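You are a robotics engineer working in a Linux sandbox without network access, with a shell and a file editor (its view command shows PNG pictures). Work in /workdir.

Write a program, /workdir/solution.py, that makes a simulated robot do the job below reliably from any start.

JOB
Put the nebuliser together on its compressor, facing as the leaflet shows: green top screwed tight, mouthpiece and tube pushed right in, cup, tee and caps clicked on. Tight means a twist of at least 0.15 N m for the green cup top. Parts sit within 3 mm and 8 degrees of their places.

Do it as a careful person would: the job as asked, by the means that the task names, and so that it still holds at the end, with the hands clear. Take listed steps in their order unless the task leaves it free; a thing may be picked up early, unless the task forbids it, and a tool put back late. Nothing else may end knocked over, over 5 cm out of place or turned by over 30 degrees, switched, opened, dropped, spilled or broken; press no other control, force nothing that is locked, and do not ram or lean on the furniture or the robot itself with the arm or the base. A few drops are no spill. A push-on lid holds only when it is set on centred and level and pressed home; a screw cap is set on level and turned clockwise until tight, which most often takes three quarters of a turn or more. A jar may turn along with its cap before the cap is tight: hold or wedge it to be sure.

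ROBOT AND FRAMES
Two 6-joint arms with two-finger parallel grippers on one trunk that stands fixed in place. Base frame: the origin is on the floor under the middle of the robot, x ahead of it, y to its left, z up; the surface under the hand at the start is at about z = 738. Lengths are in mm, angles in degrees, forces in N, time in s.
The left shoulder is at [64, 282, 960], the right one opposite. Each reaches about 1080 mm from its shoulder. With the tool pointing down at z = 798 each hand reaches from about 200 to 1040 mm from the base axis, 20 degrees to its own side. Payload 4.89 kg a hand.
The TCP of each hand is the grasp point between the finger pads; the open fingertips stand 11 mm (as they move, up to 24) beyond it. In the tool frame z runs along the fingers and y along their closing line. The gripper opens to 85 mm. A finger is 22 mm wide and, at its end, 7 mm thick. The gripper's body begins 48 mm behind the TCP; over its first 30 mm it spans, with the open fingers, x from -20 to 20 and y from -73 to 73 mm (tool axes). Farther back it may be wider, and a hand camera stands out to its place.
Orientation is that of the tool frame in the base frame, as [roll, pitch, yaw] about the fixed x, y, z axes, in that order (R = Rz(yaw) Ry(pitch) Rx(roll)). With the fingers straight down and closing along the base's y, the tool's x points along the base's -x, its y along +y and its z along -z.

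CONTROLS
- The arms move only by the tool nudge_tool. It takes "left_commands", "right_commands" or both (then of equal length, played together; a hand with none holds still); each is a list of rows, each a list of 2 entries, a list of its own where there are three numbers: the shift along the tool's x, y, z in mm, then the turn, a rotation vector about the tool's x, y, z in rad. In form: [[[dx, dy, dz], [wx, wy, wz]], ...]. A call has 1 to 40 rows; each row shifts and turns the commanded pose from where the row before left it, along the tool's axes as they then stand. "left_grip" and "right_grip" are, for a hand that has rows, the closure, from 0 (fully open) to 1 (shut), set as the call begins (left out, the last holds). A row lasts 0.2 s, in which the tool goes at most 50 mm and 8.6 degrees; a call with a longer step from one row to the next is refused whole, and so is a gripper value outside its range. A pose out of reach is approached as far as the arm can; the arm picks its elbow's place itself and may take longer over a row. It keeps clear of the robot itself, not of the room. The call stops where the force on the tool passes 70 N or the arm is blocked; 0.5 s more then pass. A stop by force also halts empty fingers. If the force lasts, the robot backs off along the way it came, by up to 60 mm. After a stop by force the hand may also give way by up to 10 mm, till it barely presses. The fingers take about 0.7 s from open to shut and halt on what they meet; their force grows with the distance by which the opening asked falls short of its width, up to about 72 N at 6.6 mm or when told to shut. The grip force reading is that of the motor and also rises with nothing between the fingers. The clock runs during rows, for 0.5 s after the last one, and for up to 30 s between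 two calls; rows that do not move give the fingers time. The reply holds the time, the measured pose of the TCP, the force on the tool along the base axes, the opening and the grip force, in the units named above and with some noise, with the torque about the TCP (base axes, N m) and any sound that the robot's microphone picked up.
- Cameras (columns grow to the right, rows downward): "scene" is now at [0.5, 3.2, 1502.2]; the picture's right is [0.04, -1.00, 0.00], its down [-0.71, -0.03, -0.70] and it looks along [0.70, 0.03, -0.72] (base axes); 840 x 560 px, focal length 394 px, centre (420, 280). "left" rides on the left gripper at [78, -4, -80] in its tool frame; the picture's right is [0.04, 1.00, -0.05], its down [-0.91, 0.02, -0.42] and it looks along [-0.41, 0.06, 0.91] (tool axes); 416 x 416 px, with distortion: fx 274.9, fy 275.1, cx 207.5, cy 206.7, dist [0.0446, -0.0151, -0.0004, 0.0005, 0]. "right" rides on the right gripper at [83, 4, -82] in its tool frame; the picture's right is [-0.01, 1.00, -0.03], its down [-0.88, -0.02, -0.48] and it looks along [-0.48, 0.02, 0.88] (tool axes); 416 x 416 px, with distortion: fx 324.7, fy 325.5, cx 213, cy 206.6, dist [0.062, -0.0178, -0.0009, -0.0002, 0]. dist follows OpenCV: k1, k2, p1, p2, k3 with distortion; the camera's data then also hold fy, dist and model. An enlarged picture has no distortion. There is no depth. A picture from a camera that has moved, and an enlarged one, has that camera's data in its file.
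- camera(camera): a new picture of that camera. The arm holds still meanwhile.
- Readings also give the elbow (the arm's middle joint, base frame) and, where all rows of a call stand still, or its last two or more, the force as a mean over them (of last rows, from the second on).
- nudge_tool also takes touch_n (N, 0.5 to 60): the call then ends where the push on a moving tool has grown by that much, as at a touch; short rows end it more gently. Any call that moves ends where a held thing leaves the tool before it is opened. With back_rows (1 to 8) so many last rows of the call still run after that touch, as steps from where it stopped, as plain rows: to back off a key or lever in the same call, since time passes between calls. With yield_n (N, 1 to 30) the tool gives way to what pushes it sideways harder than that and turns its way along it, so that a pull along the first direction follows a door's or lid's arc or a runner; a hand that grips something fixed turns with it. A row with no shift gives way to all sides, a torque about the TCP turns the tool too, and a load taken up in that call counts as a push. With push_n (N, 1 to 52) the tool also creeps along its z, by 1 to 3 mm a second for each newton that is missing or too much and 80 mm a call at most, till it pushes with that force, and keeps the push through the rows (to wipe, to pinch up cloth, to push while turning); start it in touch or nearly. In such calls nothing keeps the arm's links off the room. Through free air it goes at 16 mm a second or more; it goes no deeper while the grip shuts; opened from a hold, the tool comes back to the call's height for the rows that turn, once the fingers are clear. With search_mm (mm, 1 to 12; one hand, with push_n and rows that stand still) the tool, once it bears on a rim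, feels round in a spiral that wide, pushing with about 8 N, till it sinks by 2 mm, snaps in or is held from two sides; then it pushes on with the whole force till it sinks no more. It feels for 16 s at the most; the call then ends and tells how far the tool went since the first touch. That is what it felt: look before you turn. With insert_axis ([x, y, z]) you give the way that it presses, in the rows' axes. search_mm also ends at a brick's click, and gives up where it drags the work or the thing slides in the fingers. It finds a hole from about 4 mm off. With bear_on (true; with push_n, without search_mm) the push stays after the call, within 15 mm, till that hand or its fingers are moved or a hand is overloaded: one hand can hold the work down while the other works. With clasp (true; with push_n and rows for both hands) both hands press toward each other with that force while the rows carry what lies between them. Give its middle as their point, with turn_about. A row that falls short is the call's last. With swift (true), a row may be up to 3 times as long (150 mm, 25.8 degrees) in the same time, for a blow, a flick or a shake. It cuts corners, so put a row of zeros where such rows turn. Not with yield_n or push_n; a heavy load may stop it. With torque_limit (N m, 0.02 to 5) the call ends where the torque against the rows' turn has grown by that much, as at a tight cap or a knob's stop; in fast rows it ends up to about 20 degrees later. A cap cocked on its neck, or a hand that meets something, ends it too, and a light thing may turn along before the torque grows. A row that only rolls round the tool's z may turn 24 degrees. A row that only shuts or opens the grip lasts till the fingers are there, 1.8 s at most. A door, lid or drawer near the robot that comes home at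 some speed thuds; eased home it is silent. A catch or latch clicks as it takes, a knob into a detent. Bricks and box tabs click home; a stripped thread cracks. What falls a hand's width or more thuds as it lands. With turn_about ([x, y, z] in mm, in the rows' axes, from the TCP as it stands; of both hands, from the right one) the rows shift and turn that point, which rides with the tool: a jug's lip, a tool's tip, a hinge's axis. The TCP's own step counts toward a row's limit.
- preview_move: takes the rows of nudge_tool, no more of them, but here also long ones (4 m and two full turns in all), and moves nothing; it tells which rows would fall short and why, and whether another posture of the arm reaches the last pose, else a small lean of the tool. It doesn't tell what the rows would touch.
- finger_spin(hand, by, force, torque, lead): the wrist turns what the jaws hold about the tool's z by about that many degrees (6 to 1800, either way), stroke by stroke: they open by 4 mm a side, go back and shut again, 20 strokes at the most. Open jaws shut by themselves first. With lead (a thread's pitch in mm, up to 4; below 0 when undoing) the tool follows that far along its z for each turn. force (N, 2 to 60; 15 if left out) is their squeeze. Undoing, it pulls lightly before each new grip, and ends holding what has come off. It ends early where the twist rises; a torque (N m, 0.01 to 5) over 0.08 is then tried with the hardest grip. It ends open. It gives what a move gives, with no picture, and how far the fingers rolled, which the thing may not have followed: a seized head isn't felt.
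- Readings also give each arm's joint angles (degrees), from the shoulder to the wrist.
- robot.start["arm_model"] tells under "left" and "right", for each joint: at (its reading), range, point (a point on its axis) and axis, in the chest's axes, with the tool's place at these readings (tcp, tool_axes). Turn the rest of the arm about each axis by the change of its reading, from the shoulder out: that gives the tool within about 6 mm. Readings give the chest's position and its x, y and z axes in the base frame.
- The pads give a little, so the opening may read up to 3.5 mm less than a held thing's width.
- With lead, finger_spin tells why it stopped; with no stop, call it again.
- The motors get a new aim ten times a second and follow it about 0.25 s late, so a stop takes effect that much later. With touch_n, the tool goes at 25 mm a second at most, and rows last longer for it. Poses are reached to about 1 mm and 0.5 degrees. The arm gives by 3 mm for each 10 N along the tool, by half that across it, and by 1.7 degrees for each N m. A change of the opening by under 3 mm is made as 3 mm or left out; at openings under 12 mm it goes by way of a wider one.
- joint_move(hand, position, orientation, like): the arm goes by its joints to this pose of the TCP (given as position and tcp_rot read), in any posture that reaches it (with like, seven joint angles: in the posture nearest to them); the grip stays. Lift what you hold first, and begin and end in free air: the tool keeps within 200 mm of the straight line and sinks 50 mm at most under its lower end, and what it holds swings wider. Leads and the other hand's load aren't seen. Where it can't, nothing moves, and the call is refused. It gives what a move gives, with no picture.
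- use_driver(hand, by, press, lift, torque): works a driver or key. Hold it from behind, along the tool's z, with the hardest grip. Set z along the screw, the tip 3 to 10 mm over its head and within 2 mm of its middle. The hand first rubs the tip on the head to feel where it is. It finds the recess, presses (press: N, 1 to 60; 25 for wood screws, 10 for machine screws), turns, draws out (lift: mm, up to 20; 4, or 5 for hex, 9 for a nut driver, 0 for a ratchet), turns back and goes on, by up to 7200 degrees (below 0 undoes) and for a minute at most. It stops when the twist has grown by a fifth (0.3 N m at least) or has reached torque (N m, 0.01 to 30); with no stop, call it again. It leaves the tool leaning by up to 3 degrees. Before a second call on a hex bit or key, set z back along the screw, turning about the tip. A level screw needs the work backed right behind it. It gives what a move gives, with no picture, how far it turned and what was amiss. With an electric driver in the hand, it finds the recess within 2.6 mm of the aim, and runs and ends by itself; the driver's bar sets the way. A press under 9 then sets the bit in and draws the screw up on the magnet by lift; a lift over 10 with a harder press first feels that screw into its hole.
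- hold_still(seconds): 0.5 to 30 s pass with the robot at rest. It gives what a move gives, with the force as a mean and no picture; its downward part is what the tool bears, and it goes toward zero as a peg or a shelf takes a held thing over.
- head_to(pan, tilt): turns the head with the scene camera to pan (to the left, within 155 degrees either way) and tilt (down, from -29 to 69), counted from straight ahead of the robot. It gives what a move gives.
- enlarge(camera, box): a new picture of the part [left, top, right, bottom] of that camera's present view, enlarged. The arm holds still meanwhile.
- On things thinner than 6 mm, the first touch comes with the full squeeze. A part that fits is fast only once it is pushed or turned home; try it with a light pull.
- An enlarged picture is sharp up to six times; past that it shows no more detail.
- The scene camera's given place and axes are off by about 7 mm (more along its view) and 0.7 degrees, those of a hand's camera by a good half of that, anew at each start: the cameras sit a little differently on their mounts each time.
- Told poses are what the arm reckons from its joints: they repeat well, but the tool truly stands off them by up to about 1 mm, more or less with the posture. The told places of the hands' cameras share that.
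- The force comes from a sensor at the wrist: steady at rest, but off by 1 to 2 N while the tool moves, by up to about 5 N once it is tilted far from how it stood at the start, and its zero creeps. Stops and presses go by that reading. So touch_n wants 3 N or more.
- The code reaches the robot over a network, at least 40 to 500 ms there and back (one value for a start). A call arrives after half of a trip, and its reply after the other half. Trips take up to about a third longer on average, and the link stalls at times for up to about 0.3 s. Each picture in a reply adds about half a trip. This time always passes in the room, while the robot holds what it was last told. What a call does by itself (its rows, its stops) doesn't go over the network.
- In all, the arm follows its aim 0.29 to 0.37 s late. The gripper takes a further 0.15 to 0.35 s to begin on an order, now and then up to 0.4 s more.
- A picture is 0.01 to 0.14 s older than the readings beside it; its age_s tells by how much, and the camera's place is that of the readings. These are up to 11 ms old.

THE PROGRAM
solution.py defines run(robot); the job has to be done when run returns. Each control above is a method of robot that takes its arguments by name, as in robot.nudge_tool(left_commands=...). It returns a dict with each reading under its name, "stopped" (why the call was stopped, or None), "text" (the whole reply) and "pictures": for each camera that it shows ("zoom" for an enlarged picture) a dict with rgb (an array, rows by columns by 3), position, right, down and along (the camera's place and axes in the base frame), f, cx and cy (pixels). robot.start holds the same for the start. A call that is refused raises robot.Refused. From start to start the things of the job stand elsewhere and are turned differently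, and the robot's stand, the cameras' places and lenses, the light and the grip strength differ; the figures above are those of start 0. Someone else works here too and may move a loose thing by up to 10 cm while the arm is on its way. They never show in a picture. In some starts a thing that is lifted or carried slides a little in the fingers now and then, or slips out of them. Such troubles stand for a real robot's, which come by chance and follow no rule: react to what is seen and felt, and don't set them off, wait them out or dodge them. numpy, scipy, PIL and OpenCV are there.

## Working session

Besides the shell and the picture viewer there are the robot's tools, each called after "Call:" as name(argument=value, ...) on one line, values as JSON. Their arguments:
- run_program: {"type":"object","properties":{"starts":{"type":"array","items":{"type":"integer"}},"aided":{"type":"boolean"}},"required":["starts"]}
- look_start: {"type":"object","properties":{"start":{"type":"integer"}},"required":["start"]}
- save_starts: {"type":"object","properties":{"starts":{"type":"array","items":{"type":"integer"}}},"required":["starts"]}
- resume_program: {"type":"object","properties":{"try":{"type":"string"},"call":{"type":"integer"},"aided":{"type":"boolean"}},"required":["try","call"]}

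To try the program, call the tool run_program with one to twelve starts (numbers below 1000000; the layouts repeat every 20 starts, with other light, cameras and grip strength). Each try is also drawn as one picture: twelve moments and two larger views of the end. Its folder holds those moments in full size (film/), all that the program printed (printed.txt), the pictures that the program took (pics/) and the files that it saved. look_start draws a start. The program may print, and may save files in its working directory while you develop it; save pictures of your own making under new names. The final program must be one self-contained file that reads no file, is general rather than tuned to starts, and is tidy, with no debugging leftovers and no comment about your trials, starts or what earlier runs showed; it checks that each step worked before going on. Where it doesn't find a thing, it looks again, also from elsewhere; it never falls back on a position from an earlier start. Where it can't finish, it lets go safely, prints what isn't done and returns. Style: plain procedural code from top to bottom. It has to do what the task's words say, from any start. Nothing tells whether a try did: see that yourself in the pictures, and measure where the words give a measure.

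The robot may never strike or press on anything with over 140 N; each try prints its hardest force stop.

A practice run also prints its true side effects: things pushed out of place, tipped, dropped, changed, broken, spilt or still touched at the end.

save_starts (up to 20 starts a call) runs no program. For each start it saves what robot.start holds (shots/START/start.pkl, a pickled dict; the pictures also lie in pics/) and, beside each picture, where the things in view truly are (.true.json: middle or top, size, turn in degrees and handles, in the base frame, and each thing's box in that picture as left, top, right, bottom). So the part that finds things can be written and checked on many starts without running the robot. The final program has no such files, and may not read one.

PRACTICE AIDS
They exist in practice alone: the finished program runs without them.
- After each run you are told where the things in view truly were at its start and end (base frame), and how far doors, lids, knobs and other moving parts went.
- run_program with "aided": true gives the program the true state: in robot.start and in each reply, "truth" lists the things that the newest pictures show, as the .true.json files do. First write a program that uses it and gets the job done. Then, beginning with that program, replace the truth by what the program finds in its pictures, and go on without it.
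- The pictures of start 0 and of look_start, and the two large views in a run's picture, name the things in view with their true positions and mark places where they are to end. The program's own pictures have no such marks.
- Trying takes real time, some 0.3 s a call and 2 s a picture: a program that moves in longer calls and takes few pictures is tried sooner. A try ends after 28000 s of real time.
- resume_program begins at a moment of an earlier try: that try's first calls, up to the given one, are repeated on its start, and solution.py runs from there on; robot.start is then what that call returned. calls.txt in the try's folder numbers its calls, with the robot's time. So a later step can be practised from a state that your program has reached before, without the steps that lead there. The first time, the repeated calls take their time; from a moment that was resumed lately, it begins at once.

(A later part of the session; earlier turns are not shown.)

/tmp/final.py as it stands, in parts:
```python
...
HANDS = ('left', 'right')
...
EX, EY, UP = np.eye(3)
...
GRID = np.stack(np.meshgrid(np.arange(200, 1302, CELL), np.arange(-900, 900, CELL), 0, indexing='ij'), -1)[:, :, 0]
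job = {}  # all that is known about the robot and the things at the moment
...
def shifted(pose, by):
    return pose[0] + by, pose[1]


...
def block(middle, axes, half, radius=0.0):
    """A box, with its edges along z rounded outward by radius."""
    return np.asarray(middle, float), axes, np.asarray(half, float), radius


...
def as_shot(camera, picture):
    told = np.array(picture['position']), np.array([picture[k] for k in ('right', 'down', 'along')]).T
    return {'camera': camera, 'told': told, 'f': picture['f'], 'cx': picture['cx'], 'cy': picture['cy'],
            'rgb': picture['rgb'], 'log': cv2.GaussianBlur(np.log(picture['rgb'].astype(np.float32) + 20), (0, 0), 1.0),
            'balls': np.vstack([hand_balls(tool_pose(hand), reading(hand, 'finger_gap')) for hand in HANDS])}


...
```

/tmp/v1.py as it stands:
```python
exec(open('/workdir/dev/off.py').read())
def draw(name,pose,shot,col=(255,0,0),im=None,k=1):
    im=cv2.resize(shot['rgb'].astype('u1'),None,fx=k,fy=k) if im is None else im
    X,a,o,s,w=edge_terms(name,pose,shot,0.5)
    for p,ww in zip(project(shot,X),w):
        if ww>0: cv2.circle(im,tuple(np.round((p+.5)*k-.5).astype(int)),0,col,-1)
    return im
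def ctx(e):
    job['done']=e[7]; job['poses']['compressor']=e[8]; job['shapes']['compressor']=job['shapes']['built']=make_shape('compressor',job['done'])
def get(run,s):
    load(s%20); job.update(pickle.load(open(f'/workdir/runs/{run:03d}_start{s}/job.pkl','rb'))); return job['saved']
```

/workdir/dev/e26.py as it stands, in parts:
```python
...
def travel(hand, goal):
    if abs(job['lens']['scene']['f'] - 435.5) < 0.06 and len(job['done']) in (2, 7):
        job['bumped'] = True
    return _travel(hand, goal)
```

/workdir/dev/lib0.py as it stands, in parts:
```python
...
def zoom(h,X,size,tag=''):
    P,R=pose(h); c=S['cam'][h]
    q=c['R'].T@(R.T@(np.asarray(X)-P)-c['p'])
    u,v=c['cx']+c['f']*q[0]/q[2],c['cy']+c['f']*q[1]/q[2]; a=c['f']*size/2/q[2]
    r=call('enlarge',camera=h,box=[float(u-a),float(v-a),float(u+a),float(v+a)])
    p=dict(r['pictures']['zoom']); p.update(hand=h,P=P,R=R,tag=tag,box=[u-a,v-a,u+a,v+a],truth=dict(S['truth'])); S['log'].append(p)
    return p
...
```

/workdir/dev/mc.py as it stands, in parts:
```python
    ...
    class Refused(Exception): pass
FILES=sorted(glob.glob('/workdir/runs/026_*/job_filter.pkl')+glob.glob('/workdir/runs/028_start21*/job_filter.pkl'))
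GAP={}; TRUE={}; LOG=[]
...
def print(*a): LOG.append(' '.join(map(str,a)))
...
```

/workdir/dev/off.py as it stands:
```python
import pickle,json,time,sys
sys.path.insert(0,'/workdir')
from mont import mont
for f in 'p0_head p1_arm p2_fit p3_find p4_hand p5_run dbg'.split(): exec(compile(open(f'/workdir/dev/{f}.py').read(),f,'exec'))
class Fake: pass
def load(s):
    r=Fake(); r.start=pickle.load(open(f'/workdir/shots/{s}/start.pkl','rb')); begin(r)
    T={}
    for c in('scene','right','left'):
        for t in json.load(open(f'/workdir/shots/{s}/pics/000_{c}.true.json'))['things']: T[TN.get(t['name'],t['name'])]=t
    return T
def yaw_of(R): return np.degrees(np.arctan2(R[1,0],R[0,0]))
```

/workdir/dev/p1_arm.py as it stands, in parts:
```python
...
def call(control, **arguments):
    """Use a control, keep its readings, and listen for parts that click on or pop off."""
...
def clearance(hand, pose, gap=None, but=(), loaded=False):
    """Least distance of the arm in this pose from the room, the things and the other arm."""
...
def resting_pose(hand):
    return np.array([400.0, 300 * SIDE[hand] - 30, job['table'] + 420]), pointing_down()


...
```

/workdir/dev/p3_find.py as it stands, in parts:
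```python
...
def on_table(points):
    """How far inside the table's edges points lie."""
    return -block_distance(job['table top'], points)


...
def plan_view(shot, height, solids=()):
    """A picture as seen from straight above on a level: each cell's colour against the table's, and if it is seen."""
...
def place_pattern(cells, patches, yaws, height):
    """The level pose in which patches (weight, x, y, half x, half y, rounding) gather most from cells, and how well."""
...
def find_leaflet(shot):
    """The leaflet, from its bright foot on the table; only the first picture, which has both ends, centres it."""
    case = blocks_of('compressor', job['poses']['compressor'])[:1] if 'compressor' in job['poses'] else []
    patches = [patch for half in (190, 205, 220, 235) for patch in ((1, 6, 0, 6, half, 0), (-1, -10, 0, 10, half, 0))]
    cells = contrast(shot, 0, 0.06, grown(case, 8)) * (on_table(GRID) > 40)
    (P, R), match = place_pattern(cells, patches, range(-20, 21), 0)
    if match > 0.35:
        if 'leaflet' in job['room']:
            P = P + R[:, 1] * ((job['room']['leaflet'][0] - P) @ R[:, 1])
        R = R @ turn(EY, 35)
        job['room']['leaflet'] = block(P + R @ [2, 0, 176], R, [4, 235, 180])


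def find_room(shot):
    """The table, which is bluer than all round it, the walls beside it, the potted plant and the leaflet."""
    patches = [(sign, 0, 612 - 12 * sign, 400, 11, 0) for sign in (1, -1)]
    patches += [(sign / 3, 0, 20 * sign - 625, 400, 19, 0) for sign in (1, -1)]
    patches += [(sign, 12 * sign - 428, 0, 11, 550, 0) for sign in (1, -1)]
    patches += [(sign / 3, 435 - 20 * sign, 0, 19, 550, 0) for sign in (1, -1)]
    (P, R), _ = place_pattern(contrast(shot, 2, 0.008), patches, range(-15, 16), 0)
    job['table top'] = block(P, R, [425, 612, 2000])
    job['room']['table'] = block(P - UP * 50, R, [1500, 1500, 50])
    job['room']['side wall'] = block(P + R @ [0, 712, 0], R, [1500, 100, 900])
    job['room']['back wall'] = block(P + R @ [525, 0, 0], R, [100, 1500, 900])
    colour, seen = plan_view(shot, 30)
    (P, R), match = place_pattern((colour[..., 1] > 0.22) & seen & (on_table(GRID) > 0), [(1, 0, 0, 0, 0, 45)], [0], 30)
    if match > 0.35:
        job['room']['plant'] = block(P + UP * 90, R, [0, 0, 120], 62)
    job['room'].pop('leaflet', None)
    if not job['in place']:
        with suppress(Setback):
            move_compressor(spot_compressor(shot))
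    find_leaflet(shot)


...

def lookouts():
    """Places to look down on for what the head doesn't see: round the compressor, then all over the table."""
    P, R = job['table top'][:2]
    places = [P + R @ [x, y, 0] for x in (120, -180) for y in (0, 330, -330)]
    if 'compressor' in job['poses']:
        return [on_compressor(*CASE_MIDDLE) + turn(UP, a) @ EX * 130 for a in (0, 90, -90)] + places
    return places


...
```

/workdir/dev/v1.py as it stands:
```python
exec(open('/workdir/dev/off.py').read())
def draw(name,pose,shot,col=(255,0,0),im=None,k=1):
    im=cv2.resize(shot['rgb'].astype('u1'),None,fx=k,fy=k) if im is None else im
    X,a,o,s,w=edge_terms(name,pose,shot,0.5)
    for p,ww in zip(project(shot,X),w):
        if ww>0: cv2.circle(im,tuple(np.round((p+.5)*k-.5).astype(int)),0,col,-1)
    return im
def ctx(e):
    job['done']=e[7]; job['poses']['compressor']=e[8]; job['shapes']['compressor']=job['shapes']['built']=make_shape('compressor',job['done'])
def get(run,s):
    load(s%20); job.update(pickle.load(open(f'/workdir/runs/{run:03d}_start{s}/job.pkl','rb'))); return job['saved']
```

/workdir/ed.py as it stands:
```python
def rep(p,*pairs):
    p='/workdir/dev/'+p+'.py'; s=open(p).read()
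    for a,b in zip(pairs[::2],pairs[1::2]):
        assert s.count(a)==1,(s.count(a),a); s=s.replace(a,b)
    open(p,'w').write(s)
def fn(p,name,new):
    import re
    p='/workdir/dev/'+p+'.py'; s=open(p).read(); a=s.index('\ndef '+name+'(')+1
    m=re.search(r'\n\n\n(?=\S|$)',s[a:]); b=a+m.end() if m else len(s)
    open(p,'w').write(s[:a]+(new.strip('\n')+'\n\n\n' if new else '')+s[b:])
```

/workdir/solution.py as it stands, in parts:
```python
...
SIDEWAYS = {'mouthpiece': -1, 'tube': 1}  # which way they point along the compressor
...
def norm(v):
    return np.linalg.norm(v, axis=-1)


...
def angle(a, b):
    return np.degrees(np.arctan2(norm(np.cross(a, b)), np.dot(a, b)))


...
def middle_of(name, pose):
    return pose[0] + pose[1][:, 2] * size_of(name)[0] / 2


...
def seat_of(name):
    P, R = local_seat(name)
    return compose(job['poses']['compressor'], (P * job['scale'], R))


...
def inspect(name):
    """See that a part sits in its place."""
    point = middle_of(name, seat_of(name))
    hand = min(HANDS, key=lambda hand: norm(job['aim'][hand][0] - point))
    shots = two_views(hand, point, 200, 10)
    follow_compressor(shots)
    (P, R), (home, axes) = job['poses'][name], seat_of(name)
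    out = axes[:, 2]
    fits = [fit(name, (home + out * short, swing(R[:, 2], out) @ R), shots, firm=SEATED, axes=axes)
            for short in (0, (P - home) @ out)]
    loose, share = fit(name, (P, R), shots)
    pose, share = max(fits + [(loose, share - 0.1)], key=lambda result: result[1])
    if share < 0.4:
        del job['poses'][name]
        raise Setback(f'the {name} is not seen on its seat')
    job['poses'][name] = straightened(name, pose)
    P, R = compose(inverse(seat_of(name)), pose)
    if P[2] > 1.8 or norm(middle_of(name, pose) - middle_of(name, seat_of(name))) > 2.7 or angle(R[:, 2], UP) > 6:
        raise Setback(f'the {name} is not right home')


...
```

View /tmp/m.png

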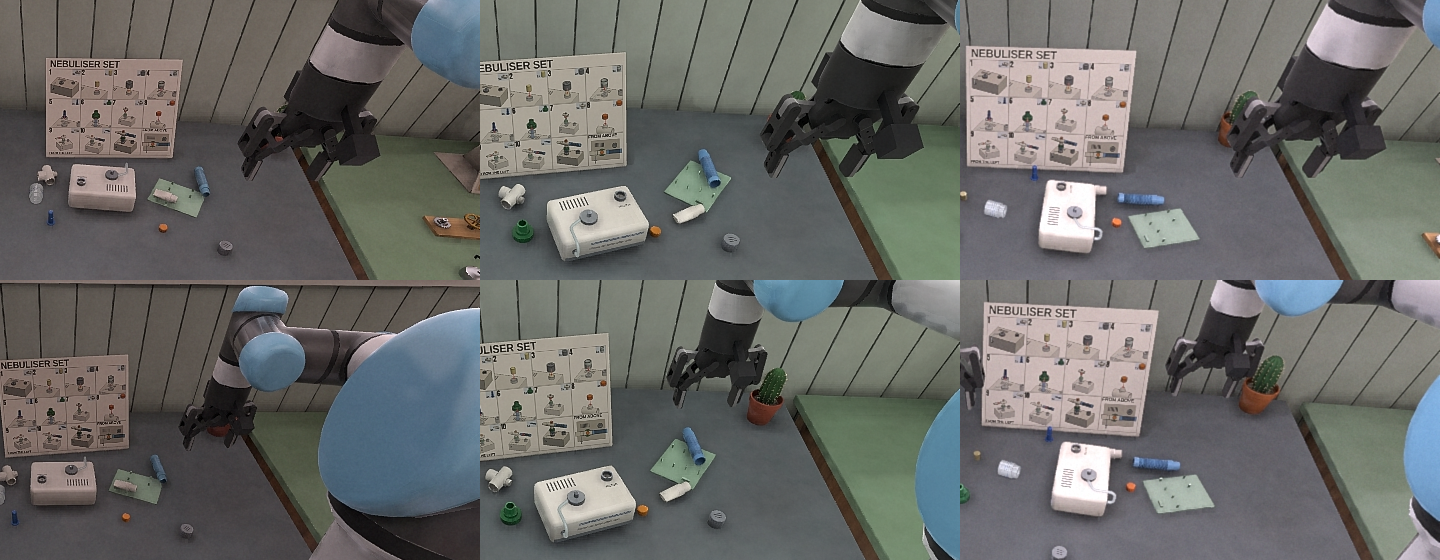

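```bash
cd /workdir && cat > /tmp/e51.py <<'E'
exec(open('/workdir/ed.py').read())
rep('p3_find','''    colour, seen = plan_view(shot, 30)
    (P, R), match = place_pattern((colour[..., 1] > 0.22) & seen & (on_table(GRID) > 0), [(1, 0, 0, 0, 0, 45)], [0], 30)
    if match > 0.35:
        job['room']['plant'] = block(P + UP * 90, R, [0, 0, 120], 62)
    job['room'].pop''','''    find_plant(shot)
    job['room'].pop''',
'''def find_room(shot):''','''def find_plant(shot):
    """The plant, from its red pot."""
    colour, seen = plan_view(shot, 30)
    (P, R), match = place_pattern((colour[..., 1] > 0.22) & seen & (on_table(GRID) > 0), [(1, 0, 0, 0, 0, 45)], [0], 30)
    if match > 0.35:
        job['room']['plant'] = block(P + UP * 90, R, [0, 0, 120], 62)


def find_room(shot):''',
'''def lookouts():''','''def corner_view():
    """A picture from the head with the right hand moved aside; at rest it hides the table's far corner."""
    travel('right', shifted(resting_pose('right'), -160 * EY))
    return as_shot('scene', call('camera', camera='scene')['pictures']['scene'])


def lookouts():''')
rep('p5_run','''        if 'leaflet' in job['room']:
''','''        if 'plant' not in job['room']:
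            find_plant(corner_view())
        if 'leaflet' in job['room']:
''')
E
python3 /tmp/e51.py; cat > /tmp/w5.py <<'E'
exec(open('/workdir/dev/v1.py').read())
import glob,re
for d in sorted(glob.glob('/workdir/runs/04[01]_*')+glob.glob('/workdir/runs/036_*')):
    st=int(d.split('start')[1])
    try: load(st%20); job.update(pickle.load(open(d+'/job_filter.pkl','rb')))
    except Exception: continue
    old=job['room'].pop('plant',None)
    out=[]
    for p in sorted(glob.glob(d+'/pics/0*_scene.json'))[:2]:
        j=json.load(open(p)); j['rgb']=cv2.imread(p.replace('.json','.png'))[:,:,::-1]
        sh=as_shot('scene',j); sh['balls']=sh['balls'][:0]
        find_plant(sh); q=job['room'].pop('plant',None); out.append(q and q[0][:2])
    job['aim']={h:resting_pose(h) for h in HANDS}
    print(st,st%20,old and old[0][:2],*out, '%.0f'%clearance('right',shifted(resting_pose('right'),-160*EY),85))
E
python3 /tmp/w5.py
```

```text
270 10 [ 968. -566.] [ 978. -578.] [ 982. -578.] 409
272 12 [1060. -602.] [1090. -606.] [1090. -608.] 409
274 14 [ 940. -440.] [ 944. -442.] [ 942. -440.] 409
276 16 None [1016. -646.] None 409
277 17 [1094. -426.] None [1098. -426.] 409
278 18 [1058. -450.] None [1062. -452.] 409
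279 19 [1162. -390.] None [1166. -392.] 409
281 1 [ 918. -448.] [ 922. -452.] [ 920. -448.] 409
282 2 [1090. -430.] [1122. -438.] [1122. -440.] 409
283 3 [1018. -404.] [1022. -404.] [1022. -404.] 409
287 7 None [1000. -668.] None 409
61016 16 None [1024. -636.] [1042. -620.] 409
306 6 None [1010. -724.] None 409
308 8 [1090. -402.] [1064. -402.] [1090. -402.] 409
315 15 [ 928. -484.] [ 930. -486.] [ 928. -486.] 409
326 6 None [ 972. -718.] None 409
328 8 [1090. -400.] [1096. -404.] [1096. -402.] 409
335 15 [ 940. -476.] [ 942. -478.] [ 944. -478.] 409
42016 16 None [1014. -652.] [1014. -630.] 409
328 8 [1090. -400.] [1092. -402.] [1092. -402.] 409
903 3 [1012. -394.] [1016. -394.] [1018. -396.] 409
907 7 None [ 994. -676.] None 409
908 8 [1090. -390.] [1072. -394.] [1092. -390.] 409
909 9 [1104. -558.] [1102. -560.] [1108. -560.] 409
914 14 [ 950. -428.] [ 954. -426.] [ 952. -430.] 409
920 0 [1056. -560.] [1060. -562.] [1060. -562.] 409
921 1 [ 932. -456.] [ 938. -460.] [ 936. -458.] 409
931 11 [ 982. -436.] [ 984. -438.] [ 984. -438.] 409
935 15 [ 936. -484.] [ 940. -488.] [ 940. -488.] 409
936 16 None [1010. -640.] [ 994. -622.] 409
937 17 [1086. -414.] [1086. -410.] [1092. -416.] 409
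```

```bash
cd /workdir && cat dev/p[0-9]_*.py > solution.py && cp solution.py keep/final2.py && awk 'length>120' solution.py; python3 -c "import solution" && python3 - <<'E'
import ast,re
s=open('/workdir/solution.py').read(); t=ast.parse(s)
names=[n.name for n in t.body if isinstance(n,(ast.FunctionDef,ast.ClassDef))]+[x.id for n in t.body if isinstance(n,ast.Assign) for x in ast.walk(n.targets[0]) if isinstance(x,ast.Name)]
print('unused',[n for n in names if len(re.findall(r'\b'+n+r'\b',s))<2], 'dups',[n for n in set(names) if names.count(n)>1], 'open(' in s, 'truth' in s, len(s.split('\n')))
E
```

```text
unused [] dups [] False False 1832
```

Call:
run_program(starts=[406,407,416,400,401,402,403,404,405,408,410,411])

```text
start 406: the program ran to its end; ended at 1617 s after 1215 calls; force stops 0; side effects: none; picture: runs/042_start406/film.png
truly, at the start (base frame, mm): nebuliser compressor middle [771.0, -146.0, 791.0], turned 84.0 degrees; felt filter middle [957.0, 197.0, 758.0], turned 169.0 degrees; blue jet baffle middle [661.0, -3.0, 769.0], turned 2.0 degrees; mouthpiece middle [746.0, -324.0, 765.0], turned -119.0 degrees; ribbed tube middle [809.0, -444.0, 763.0], turned -4.0 degrees; filter cover middle [568.0, -439.0, 760.0], turned -55.0 degrees; nebuliser cup middle [751.0, 38.0, 767.0], turned 180.0 degrees; green cup top middle [675.0, 248.0, 766.0], turned -43.0 degrees; white tee piece middle [864.0, 7.0, 762.0], turned 4.0 degrees; orange valve cap middle [637.0, -299.0, 754.0], turned 157.0 degrees; drying rack middle [757.0, -362.0, 756.0], turned -119.0 degrees; nebuliser leaflet middle [1024.0, -186.0, 874.0], turned -90.0 degrees
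truly, at the end (base frame, mm): nebuliser compressor middle [773.0, -146.0, 791.0], turned 82.0 degrees; felt filter middle [748.0, -84.0, 825.0], turned 147.0 degrees; blue jet baffle middle [774.0, -170.0, 861.0], turned -5.0 degrees; mouthpiece middle [768.0, -214.0, 912.0], turned 82.0 degrees; ribbed tube middle [784.0, -101.0, 912.0], turned 82.0 degrees; filter cover middle [748.0, -84.0, 827.0], turned -94.0 degrees; nebuliser cup middle [774.0, -169.0, 847.0], turned 130.0 degrees; green cup top middle [774.0, -169.0, 879.0], turned -145.0 degrees; white tee piece middle [774.0, -169.0, 910.0], turned 82.0 degrees; orange valve cap middle [774.0, -169.0, 936.0], turned -129.0 degrees
cap: the cap slipped out of the fingers
The nebuliser is put together.

start 407: the program ran to its end; ended at 1829 s after 1190 calls; force stops 0; side effects: none; picture: runs/042_start407/film.png
truly, at the start (base frame, mm): nebuliser compressor middle [636.0, -124.0, 794.0], turned -75.0 degrees; felt filter middle [645.0, 229.0, 757.0], turned 58.0 degrees; blue jet baffle middle [762.0, 302.0, 770.0], turned 85.0 degrees; mouthpiece middle [694.0, -348.0, 759.0], turned -70.0 degrees; ribbed tube middle [852.0, -434.0, 765.0], turned -180.0 degrees; filter cover middle [604.0, -418.0, 759.0], turned -79.0 degrees; nebuliser cup middle [652.0, 287.0, 766.0], turned -25.0 degrees; green cup top middle [644.0, 43.0, 766.0], turned 76.0 degrees; white tee piece middle [756.0, 71.0, 761.0], turned -31.0 degrees; orange valve cap middle [644.0, -260.0, 753.0], turned -73.0 degrees; drying rack middle [804.0, -399.0, 755.0], turned -38.0 degrees; nebuliser leaflet middle [946.0, -21.0, 870.0], turned -83.0 degrees
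truly, at the end (base frame, mm): nebuliser compressor middle [636.0, -125.0, 794.0], turned -77.0 degrees; felt filter middle [686.0, -179.0, 831.0], turned -4.0 degrees; blue jet baffle middle [625.0, -102.0, 871.0], turned 54.0 degrees; mouthpiece middle [615.0, -53.0, 927.0], turned -78.0 degrees; ribbed tube middle [642.0, -176.0, 927.0], turned -78.0 degrees; filter cover middle [686.0, -180.0, 833.0], turned -79.0 degrees; nebuliser cup middle [625.0, -101.0, 855.0], turned -38.0 degrees; green cup top middle [625.0, -101.0, 891.0], turned 180.0 degrees; white tee piece middle [625.0, -101.0, 925.0], turned 102.0 degrees; orange valve cap middle [625.0, -101.0, 953.0], turned -151.0 degrees
The nebuliser is put together.

start 416: the program ran to its end; ended at 1358 s after 1100 calls; force stops 0; side effects: none; picture: runs/042_start416/film.png
truly, at the start (base frame, mm): nebuliser compressor middle [667.0, -128.0, 785.0], turned -8.0 degrees; felt filter middle [758.0, 147.0, 751.0], turned 49.0 degrees; blue jet baffle middle [841.0, -41.0, 762.0], turned -127.0 degrees; mouthpiece middle [779.0, -196.0, 753.0], turned -102.0 degrees; ribbed tube middle [746.0, -315.0, 753.0], turned 86.0 degrees; filter cover middle [463.0, -64.0, 753.0], turned 69.0 degrees; nebuliser cup middle [702.0, 58.0, 760.0], turned -109.0 degrees; green cup top middle [624.0, 172.0, 759.0], turned 80.0 degrees; white tee piece middle [602.0, 293.0, 769.0], turned -175.0 degrees; orange valve cap middle [669.0, -242.0, 747.0], turned -103.0 degrees; drying rack middle [658.0, -355.0, 749.0], turned -79.0 degrees
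truly, at the end (base frame, mm): nebuliser compressor middle [662.0, -131.0, 785.0], turned -13.0 degrees; felt filter middle [726.0, -111.0, 819.0], turned 22.0 degrees; blue jet baffle middle [638.0, -129.0, 855.0], turned -139.0 degrees; mouthpiece middle [593.0, -120.0, 907.0], turned -12.0 degrees; ribbed tube middle [707.0, -144.0, 905.0], turned -12.0 degrees; filter cover middle [727.0, -111.0, 821.0], turned -13.0 degrees; nebuliser cup middle [638.0, -130.0, 841.0], turned -71.0 degrees; green cup top middle [638.0, -130.0, 874.0], turned -30.0 degrees; white tee piece middle [638.0, -130.0, 905.0], turned 168.0 degrees; orange valve cap middle [638.0, -130.0, 931.0], turned -128.0 degrees
The nebuliser is put together.

start 400: the program ran to its end; ended at 1400 s after 1182 calls; force stops 0; side effects: none; picture: runs/042_start400/film.png
truly, at the start (base frame, mm): nebuliser compressor middle [735.0, -4.0, 781.0], turned -109.0 degrees; felt filter middle [886.0, 236.0, 747.0], turned -35.0 degrees; blue jet baffle middle [629.0, 154.0, 759.0], turned -164.0 degrees; mouthpiece middle [805.0, -335.0, 754.0], turned 44.0 degrees; ribbed tube middle [781.0, -188.0, 750.0], turned 7.0 degrees; filter cover middle [615.0, -249.0, 749.0], turned 155.0 degrees; nebuliser cup middle [609.0, -12.0, 756.0], turned 95.0 degrees; green cup top middle [605.0, 326.0, 756.0], turned -103.0 degrees; white tee piece middle [892.0, 160.0, 751.0], turned 73.0 degrees; orange valve cap middle [852.0, -136.0, 744.0], turned 153.0 degrees
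truly, at the end (base frame, mm): nebuliser compressor middle [734.0, -4.0, 781.0], turned -108.0 degrees; felt filter middle [747.0, -69.0, 814.0], turned -53.0 degrees; blue jet baffle middle [737.0, 19.0, 850.0], turned -152.0 degrees; mouthpiece middle [752.0, 62.0, 900.0], turned -109.0 degrees; ribbed tube middle [715.0, -45.0, 900.0], turned -109.0 degrees; filter cover middle [747.0, -68.0, 816.0], turned -106.0 degrees; nebuliser cup middle [737.0, 19.0, 836.0], turned 78.0 degrees; green cup top middle [737.0, 19.0, 868.0], turned 87.0 degrees; white tee piece middle [737.0, 19.0, 898.0], turned 71.0 degrees; orange valve cap middle [737.0, 19.0, 923.0], turned 164.0 degrees
cover: the cover slipped out of the fingers
The nebuliser is put together.

start 401: the program ran to its end; ended at 1310 s after 1092 calls; force stops 0; side effects: none; picture: runs/042_start401/film.png
truly, at the start (base frame, mm): nebuliser compressor middle [636.0, -14.0, 795.0], turned -98.0 degrees; felt filter middle [474.0, -253.0, 760.0], turned 64.0 degrees; blue jet baffle middle [434.0, 100.0, 772.0], turned -17.0 degrees; mouthpiece middle [486.0, -133.0, 762.0], turned 138.0 degrees; ribbed tube middle [591.0, -374.0, 763.0], turned -34.0 degrees; filter cover middle [638.0, -148.0, 762.0], turned 89.0 degrees; nebuliser cup middle [752.0, 131.0, 769.0], turned 1.0 degrees; green cup top middle [439.0, 295.0, 769.0], turned -26.0 degrees; white tee piece middle [648.0, 196.0, 779.0], turned -62.0 degrees; orange valve cap middle [561.0, 225.0, 756.0], turned 163.0 degrees; drying rack middle [689.0, -263.0, 758.0], turned 102.0 degrees; cactus middle [929.0, -450.0, 830.0], turned -91.0 degrees
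truly, at the end (base frame, mm): nebuliser compressor middle [635.0, -15.0, 795.0], turned -99.0 degrees; blue jet baffle middle [634.0, 9.0, 866.0], turned -9.0 degrees; mouthpiece middle [642.0, 55.0, 919.0], turned -99.0 degrees; ribbed tube middle [623.0, -61.0, 918.0], turned -99.0 degrees; filter cover middle [659.0, -79.0, 831.0], turned 81.0 degrees; nebuliser cup middle [635.0, 10.0, 852.0], turned 155.0 degrees; green cup top middle [635.0, 10.0, 885.0], turned 83.0 degrees; white tee piece middle [635.0, 10.0, 917.0], turned -99.0 degrees; orange valve cap middle [635.0, 10.0, 943.0], turned 139.0 degrees
The nebuliser is put together.

start 402: the program ran to its end; ended at 1280 s after 1069 calls; force stops 0; side effects: none; picture: runs/042_start402/film.png
truly, at the start (base frame, mm): nebuliser compressor middle [647.0, -8.0, 791.0], turned 143.0 degrees; felt filter middle [587.0, -193.0, 754.0], turned -42.0 degrees; blue jet baffle middle [506.0, 406.0, 767.0], turned -29.0 degrees; mouthpiece middle [708.0, -248.0, 762.0], turned -95.0 degrees; ribbed tube middle [851.0, -177.0, 757.0], turned 150.0 degrees; filter cover middle [879.0, 35.0, 756.0], turned -10.0 degrees; nebuliser cup middle [527.0, 139.0, 769.0], turned -82.0 degrees; green cup top middle [541.0, 256.0, 763.0], turned 28.0 degrees; white tee piece middle [660.0, 212.0, 758.0], turned -58.0 degrees; orange valve cap middle [859.0, 242.0, 749.0], turned -177.0 degrees; drying rack middle [736.0, -282.0, 751.0], turned -95.0 degrees
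truly, at the end (base frame, mm): nebuliser compressor middle [647.0, -8.0, 791.0], turned 142.0 degrees; blue jet baffle middle [670.0, -20.0, 870.0], turned -50.0 degrees; mouthpiece middle [711.0, -51.0, 927.0], turned 143.0 degrees; ribbed tube middle [609.0, 27.0, 928.0], turned 142.0 degrees; filter cover middle [573.0, 2.0, 831.0], turned -41.0 degrees; nebuliser cup middle [671.0, -20.0, 854.0], turned -86.0 degrees; green cup top middle [671.0, -20.0, 890.0], turned -146.0 degrees; white tee piece middle [671.0, -20.0, 925.0], turned -37.0 degrees; orange valve cap middle [671.0, -20.0, 954.0], turned -167.0 degrees
cap: the cap is not where it was
The nebuliser is put together.

start 403: the program ran to its end; ended at 1596 s after 1221 calls; force stops 0; side effects: none; picture: runs/042_start403/film.png
truly, at the start (base frame, mm): nebuliser compressor middle [709.0, 54.0, 792.0], turned 107.0 degrees; felt filter middle [762.0, 352.0, 755.0], turned 63.0 degrees; blue jet baffle middle [483.0, 100.0, 768.0], turned -85.0 degrees; mouthpiece middle [702.0, -116.0, 760.0], turned -136.0 degrees; ribbed tube middle [878.0, -236.0, 758.0], turned 106.0 degrees; filter cover middle [670.0, 412.0, 757.0], turned -89.0 degrees; nebuliser cup middle [672.0, 274.0, 765.0], turned 179.0 degrees; green cup top middle [448.0, 233.0, 764.0], turned 96.0 degrees; white tee piece middle [794.0, 293.0, 759.0], turned -102.0 degrees; orange valve cap middle [559.0, 122.0, 751.0], turned 7.0 degrees; drying rack middle [685.0, -220.0, 753.0], turned -57.0 degrees
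truly, at the end (base frame, mm): nebuliser compressor middle [711.0, 53.0, 792.0], turned 104.0 degrees; felt filter middle [659.0, 106.0, 829.0], turned 32.0 degrees; blue jet baffle middle [721.0, 29.0, 869.0], turned -86.0 degrees; mouthpiece middle [734.0, -19.0, 925.0], turned 104.0 degrees; ribbed tube middle [703.0, 103.0, 925.0], turned 104.0 degrees; filter cover middle [660.0, 106.0, 831.0], turned -74.0 degrees; nebuliser cup middle [722.0, 29.0, 853.0], turned 173.0 degrees; green cup top middle [722.0, 29.0, 889.0], turned -45.0 degrees; white tee piece middle [722.0, 29.0, 922.0], turned -76.0 degrees; orange valve cap middle [722.0, 29.0, 951.0], turned 6.0 degrees
cup: the cup slid in the fingers
tube: the tube is not where it was
The nebuliser is put together.

start 404: the program ran to its end; ended at 1847 s after 1283 calls; force stops 0; side effects: none; picture: runs/042_start404/film.png
truly, at the start (base frame, mm): nebuliser compressor middle [722.0, 4.0, 776.0], turned -169.0 degrees; felt filter middle [918.0, -216.0, 742.0], turned -155.0 degrees; blue jet baffle middle [843.0, 114.0, 754.0], turned 61.0 degrees; mouthpiece middle [747.0, -232.0, 750.0], turned -50.0 degrees; ribbed tube middle [884.0, -300.0, 745.0], turned -162.0 degrees; filter cover middle [711.0, 155.0, 744.0], turned 26.0 degrees; nebuliser cup middle [749.0, 398.0, 751.0], turned 53.0 degrees; green cup top middle [605.0, 250.0, 751.0], turned -168.0 degrees; white tee piece middle [884.0, 186.0, 746.0], turned -142.0 degrees; orange valve cap middle [746.0, 255.0, 738.0], turned 125.0 degrees; drying rack middle [787.0, -236.0, 740.0], turned -50.0 degrees
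truly, at the end (base frame, mm): nebuliser compressor middle [715.0, 5.0, 776.0], turned -169.0 degrees; blue jet baffle middle [737.0, 14.0, 848.0], turned 44.0 degrees; mouthpiece middle [783.0, 22.0, 900.0], turned -171.0 degrees; ribbed tube middle [668.0, 0.0, 899.0], turned -169.0 degrees; filter cover middle [663.0, -40.0, 813.0], turned 11.0 degrees; nebuliser cup middle [737.0, 14.0, 833.0], turned -173.0 degrees; green cup top middle [737.0, 14.0, 866.0], turned -40.0 degrees; white tee piece middle [737.0, 14.0, 897.0], turned -169.0 degrees; orange valve cap middle [737.0, 14.0, 924.0], turned 109.0 degrees
mouthpiece: the mouthpiece is not right home
The nebuliser is put together.

start 405: the program ran to its end; ended at 1535 s after 1308 calls; force stops 0; side effects: none; picture: runs/042_start405/film.png
truly, at the start (base frame, mm): nebuliser compressor middle [686.0, -1.0, 791.0], turned -95.0 degrees; felt filter middle [753.0, 374.0, 757.0], turned 3.0 degrees; blue jet baffle middle [736.0, 329.0, 769.0], turned -168.0 degrees; mouthpiece middle [741.0, -277.0, 764.0], turned -178.0 degrees; ribbed tube middle [883.0, -206.0, 760.0], turned 47.0 degrees; filter cover middle [542.0, 103.0, 759.0], turned -111.0 degrees; nebuliser cup middle [653.0, 327.0, 766.0], turned -117.0 degrees; green cup top middle [557.0, -57.0, 765.0], turned -169.0 degrees; white tee piece middle [687.0, 181.0, 761.0], turned -28.0 degrees; orange valve cap middle [527.0, -180.0, 753.0], turned 64.0 degrees; drying rack middle [742.0, -264.0, 755.0], turned -95.0 degrees
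truly, at the end (base frame, mm): nebuliser compressor middle [685.0, -4.0, 791.0], turned -95.0 degrees; felt filter middle [714.0, -66.0, 825.0], turned -47.0 degrees; blue jet baffle middle [683.0, 20.0, 862.0], turned 172.0 degrees; mouthpiece middle [688.0, 65.0, 914.0], turned -95.0 degrees; ribbed tube middle [677.0, -51.0, 913.0], turned -95.0 degrees; filter cover middle [714.0, -66.0, 827.0], turned -96.0 degrees; nebuliser cup middle [684.0, 20.0, 848.0], turned -28.0 degrees; green cup top middle [684.0, 20.0, 881.0], turned 21.0 degrees; white tee piece middle [684.0, 20.0, 912.0], turned -95.0 degrees; orange valve cap middle [684.0, 20.0, 938.0], turned 75.0 degrees
mouthpiece: the mouthpiece is not right home
The nebuliser is put together.

start 408: the program ran to its end; ended at 1219 s after 1121 calls; force stops 0; side effects: none; picture: runs/042_start408/film.png
truly, at the start (base frame, mm): nebuliser compressor middle [613.0, 60.0, 776.0], turned -106.0 degrees; felt filter middle [722.0, -304.0, 742.0], turned 88.0 degrees; blue jet baffle middle [415.0, 234.0, 754.0], turned 174.0 degrees; mouthpiece middle [517.0, -303.0, 744.0], turned 38.0 degrees; ribbed tube middle [790.0, -225.0, 745.0], turned 84.0 degrees; filter cover middle [455.0, -192.0, 744.0], turned -128.0 degrees; nebuliser cup middle [447.0, 173.0, 751.0], turned 8.0 degrees; green cup top middle [762.0, 103.0, 750.0], turned -3.0 degrees; white tee piece middle [551.0, 244.0, 746.0], turned 81.0 degrees; orange valve cap middle [781.0, 345.0, 738.0], turned 77.0 degrees; drying rack middle [679.0, -197.0, 740.0], turned -92.0 degrees
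truly, at the end (base frame, mm): nebuliser compressor middle [611.0, 61.0, 776.0], turned -106.0 degrees; blue jet baffle middle [613.0, 85.0, 846.0], turned 175.0 degrees; mouthpiece middle [626.0, 128.0, 897.0], turned -106.0 degrees; ribbed tube middle [594.0, 17.0, 897.0], turned -106.0 degrees; filter cover middle [628.0, -5.0, 812.0], turned -107.0 degrees; nebuliser cup middle [614.0, 85.0, 832.0], turned -31.0 degrees; green cup top middle [614.0, 85.0, 864.0], turned -83.0 degrees; white tee piece middle [614.0, 85.0, 895.0], turned 74.0 degrees; orange valve cap middle [614.0, 85.0, 921.0], turned 45.0 degrees
tee: the tee slid in the fingers
The nebuliser is put together.

start 410: the program ran to its end; ended at 1543 s after 1180 calls; force stops 0; side effects: none; picture: runs/042_start410/film.png
truly, at the start (base frame, mm): nebuliser compressor middle [680.0, -77.0, 785.0], turned -4.0 degrees; felt filter middle [522.0, -287.0, 748.0], turned -129.0 degrees; blue jet baffle middle [599.0, 97.0, 761.0], turned 121.0 degrees; mouthpiece middle [669.0, -312.0, 753.0], turned -80.0 degrees; ribbed tube middle [902.0, -173.0, 751.0], turned -107.0 degrees; filter cover middle [809.0, -152.0, 750.0], turned 145.0 degrees; nebuliser cup middle [632.0, 383.0, 758.0], turned 125.0 degrees; green cup top middle [525.0, 150.0, 757.0], turned 130.0 degrees; white tee piece middle [807.0, 85.0, 752.0], turned 156.0 degrees; orange valve cap middle [700.0, 240.0, 744.0], turned -147.0 degrees; drying rack middle [715.0, -389.0, 746.0], turned -59.0 degrees
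truly, at the end (base frame, mm): nebuliser compressor middle [679.0, -77.0, 785.0], turned -4.0 degrees; blue jet baffle middle [653.0, -80.0, 863.0], turned 118.0 degrees; mouthpiece middle [603.0, -76.0, 920.0], turned -5.0 degrees; ribbed tube middle [730.0, -86.0, 918.0], turned -5.0 degrees; filter cover middle [746.0, -45.0, 825.0], turned 176.0 degrees; nebuliser cup middle [653.0, -80.0, 847.0], turned 121.0 degrees; green cup top middle [653.0, -80.0, 883.0], turned -85.0 degrees; white tee piece middle [653.0, -80.0, 917.0], turned 175.0 degrees; orange valve cap middle [653.0, -80.0, 945.0], turned -165.0 degrees
cup: the cup slipped out of the fingers
The nebuliser is put together.

start 411: the program ran to its end; ended at 1261 s after 1064 calls; force stops 0; side effects: none; picture: runs/042_start411/film.png
truly, at the start (base frame, mm): nebuliser compressor middle [600.0, 13.0, 790.0], turned -7.0 degrees; felt filter middle [610.0, 186.0, 756.0], turned -69.0 degrees; blue jet baffle middle [720.0, 185.0, 768.0], turned -146.0 degrees; mouthpiece middle [629.0, -148.0, 759.0], turned -109.0 degrees; ribbed tube middle [891.0, -257.0, 759.0], turned -112.0 degrees; filter cover middle [722.0, -115.0, 758.0], turned -93.0 degrees; nebuliser cup middle [564.0, 378.0, 765.0], turned -165.0 degrees; green cup top middle [504.0, -157.0, 765.0], turned -4.0 degrees; white tee piece middle [812.0, 176.0, 760.0], turned -127.0 degrees; orange valve cap middle [738.0, 232.0, 753.0], turned -156.0 degrees; drying rack middle [742.0, -244.0, 754.0], turned -109.0 degrees
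truly, at the end (base frame, mm): nebuliser compressor middle [600.0, 13.0, 790.0], turned -6.0 degrees; felt filter middle [661.0, 40.0, 824.0], turned -74.0 degrees; blue jet baffle middle [577.0, 11.0, 860.0], turned -165.0 degrees; mouthpiece middle [531.0, 16.0, 911.0], turned -6.0 degrees; ribbed tube middle [646.0, 3.0, 911.0], turned -6.0 degrees; filter cover middle [662.0, 40.0, 826.0], turned -6.0 degrees; nebuliser cup middle [576.0, 11.0, 846.0], turned 120.0 degrees; green cup top middle [576.0, 11.0, 879.0], turned 135.0 degrees; white tee piece middle [577.0, 11.0, 909.0], turned 174.0 degrees; orange valve cap middle [577.0, 11.0, 935.0], turned -175.0 degrees
The nebuliser is put together.
```

```bash
cd /workdir; head -c 600 runs/042_start404/calls.txt; echo; ls runs/042_start404; for s in 406 407 416 400; do ls runs/042_start$s/pics | grep scene.png | tr '\n' ' '; echo; done; grep -c "not right home" runs/0[234]*/log.txt | grep -v ":0"; python3 - <<'E'
import cv2,glob,numpy as np
ims=[]
for d in sorted(glob.glob('/workdir/runs/042_*')):
    fs=sorted(glob.glob(d+'/pics/*zoom.png'),key=lambda f:int(f.split('/')[-1].split('_')[0]))
    im=cv2.resize(cv2.imread(fs[-2]),(330,330),interpolation=cv2.INTER_AREA); cv2.putText(im,d[-3:],(5,20),0,0.7,(0,255,255),2); ims.append(im)
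cv2.imwrite('/tmp/m.png',np.vstack([np.hstack(ims[i:i+4]) for i in (0,4,8)]))
E
```

```text
1 1.4 s head_to
2 1.7 s preview_move
3 2.1 s preview_move
4 4.5 s nudge_tool
5 5.0 s preview_move
6 5.3 s preview_move
7 7.5 s nudge_tool
8 7.9 s camera
9 8.5 s enlarge
10 9.0 s enlarge
11 9.6 s enlarge
12 10.3 s enlarge
13 10.8 s enlarge
14 11.4 s enlarge
15 19.4 s preview_move
16 19.9 s preview_move
17 23.6 s nudge_tool
18 25.6 s nudge_tool
19 26.0 s enlarge
20 29.7 s nudge_tool
21 30.1 s enlarge
22 30.6 s preview_move
23 31.0 s preview_move
24 34.1 s nudge_tool
25 35.3 s nudge_tool
26 35.7 s enlarge
27 36.3 s preview_move
28 36.7 s preview_move
29 40.2 s nudge_tool
30 41.4 s nudge_tool
31 4
calls.txt
film
film.png
pics
printed.txt
solution.py
000_scene.png 009_scene.png 076_scene.png 086_scene.png 914_scene.png 
000_scene.png 009_scene.png 079_scene.png 089_scene.png 
000_scene.png 009_scene.png 076_scene.png 086_scene.png 
000_scene.png 009_scene.png 075_scene.png 310_scene.png 
runs/026_start205/log.txt:1
runs/032_start232/log.txt:1
runs/034_start70012/log.txt:1
runs/036_start272/log.txt:1
```

View /tmp/m.png

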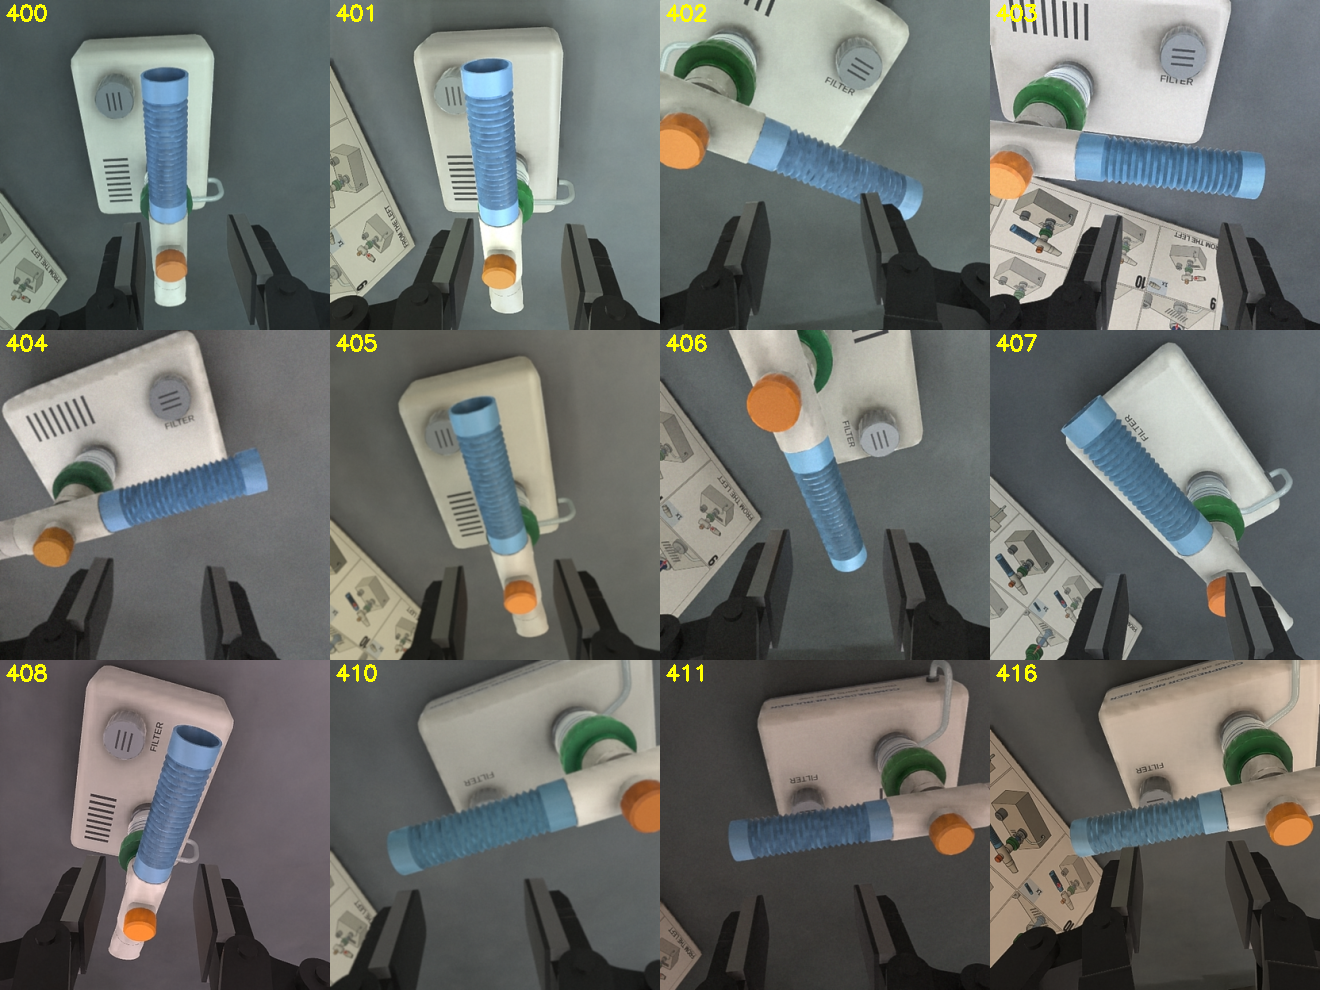

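```bash
cd /workdir && python3 - <<'E'
import cv2,glob,numpy as np
ims=[]
for s in (416,):
    fs=sorted(glob.glob(f'/workdir/runs/042_start{s}/pics/*zoom.png'),key=lambda f:int(f.split('/')[-1].split('_')[0]))
    ims.append(np.hstack([cv2.resize(cv2.imread(f),None,fx=1.3,fy=1.3,interpolation=cv2.INTER_CUBIC) for f in fs[-3:]]))
cv2.imwrite('/tmp/m.png',np.vstack(ims))
# how far short did the side parts end in the logged runs
import re
for n in ('mouthpiece','tube'):
    v=[]
    for f in sorted(glob.glob('/workdir/runs/0[34]*/log.txt')):
        L=[l for l in open(f) if f'fit inspect {n}' in l][-3:]
        if len(L)<3: continue
        m=[re.search(r'\] (\d\.\d\d) \[([^\]]*)\] ax',l) for l in L]
        b=max(zip([float(x[1])-(0.1 if i==2 else 0) for i,x in enumerate(m)],[float(x[2].split()[2]) for x in m]))
        v.append((b[1],f.split('/')[-2]))
    v.sort(); print(n,len(v),np.percentile([a for a,_ in v],[0,10,50,90,100]),v[-7:])
E
```

```text
mouthpiece 67 [-0.1 -0.   0.3  0.6  1.7] [(0.6, '032_start228'), (0.6, '036_start277'), (0.7, '032_start226'), (0.7, '032_start243'), (0.7, '033_start1003'), (0.8, '041_start914'), (1.7, '033_start400019')]
tube 66 [-0.1 -0.   0.2  0.4  0.7] [(0.4, '040_start326'), (0.4, '041_start931'), (0.5, '032_start237'), (0.5, '034_start262'), (0.6, '034_start5006'), (0.7, '034_start256'), (0.7, '036_start283')]
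```

View /tmp/m.png

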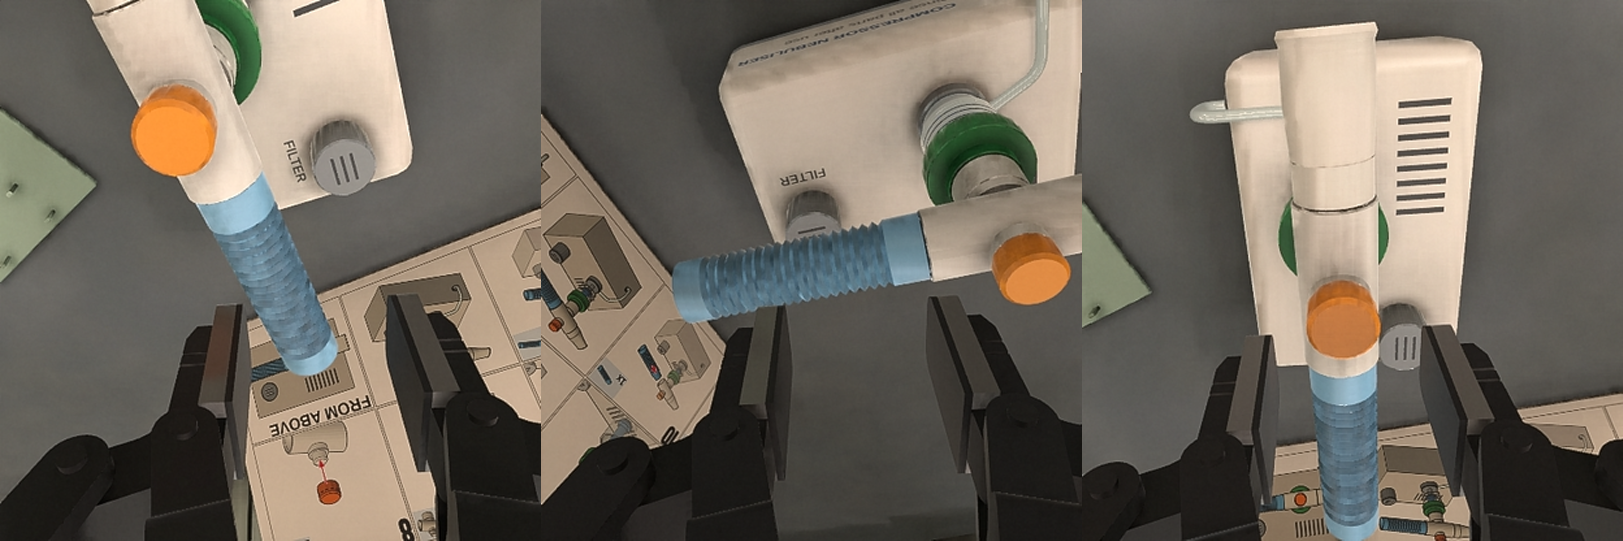

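```bash
cd /workdir && cat > /tmp/e52.py <<'E'
exec(open('/workdir/ed.py').read())
rep('p4_hand','''    if P[2] > 1.8 or norm(middle_of(name, pose) - middle_of(name, seat_of(name))) > 2.7 or angle(R[:, 2], UP) > 6:
''','''    proud = P[2] > (1.2 if name in SIDEWAYS and job['fussy'] else 1.8)
    if proud or norm(middle_of(name, pose) - middle_of(name, seat_of(name))) > 2.7 or angle(R[:, 2], UP) > 6:
''')
E
python3 /tmp/e52.py && cat dev/p[0-9]_*.py > solution.py && cp solution.py keep/final3.py && awk 'length>120' solution.py; python3 -c "import solution"
```

```text
(no output)
```

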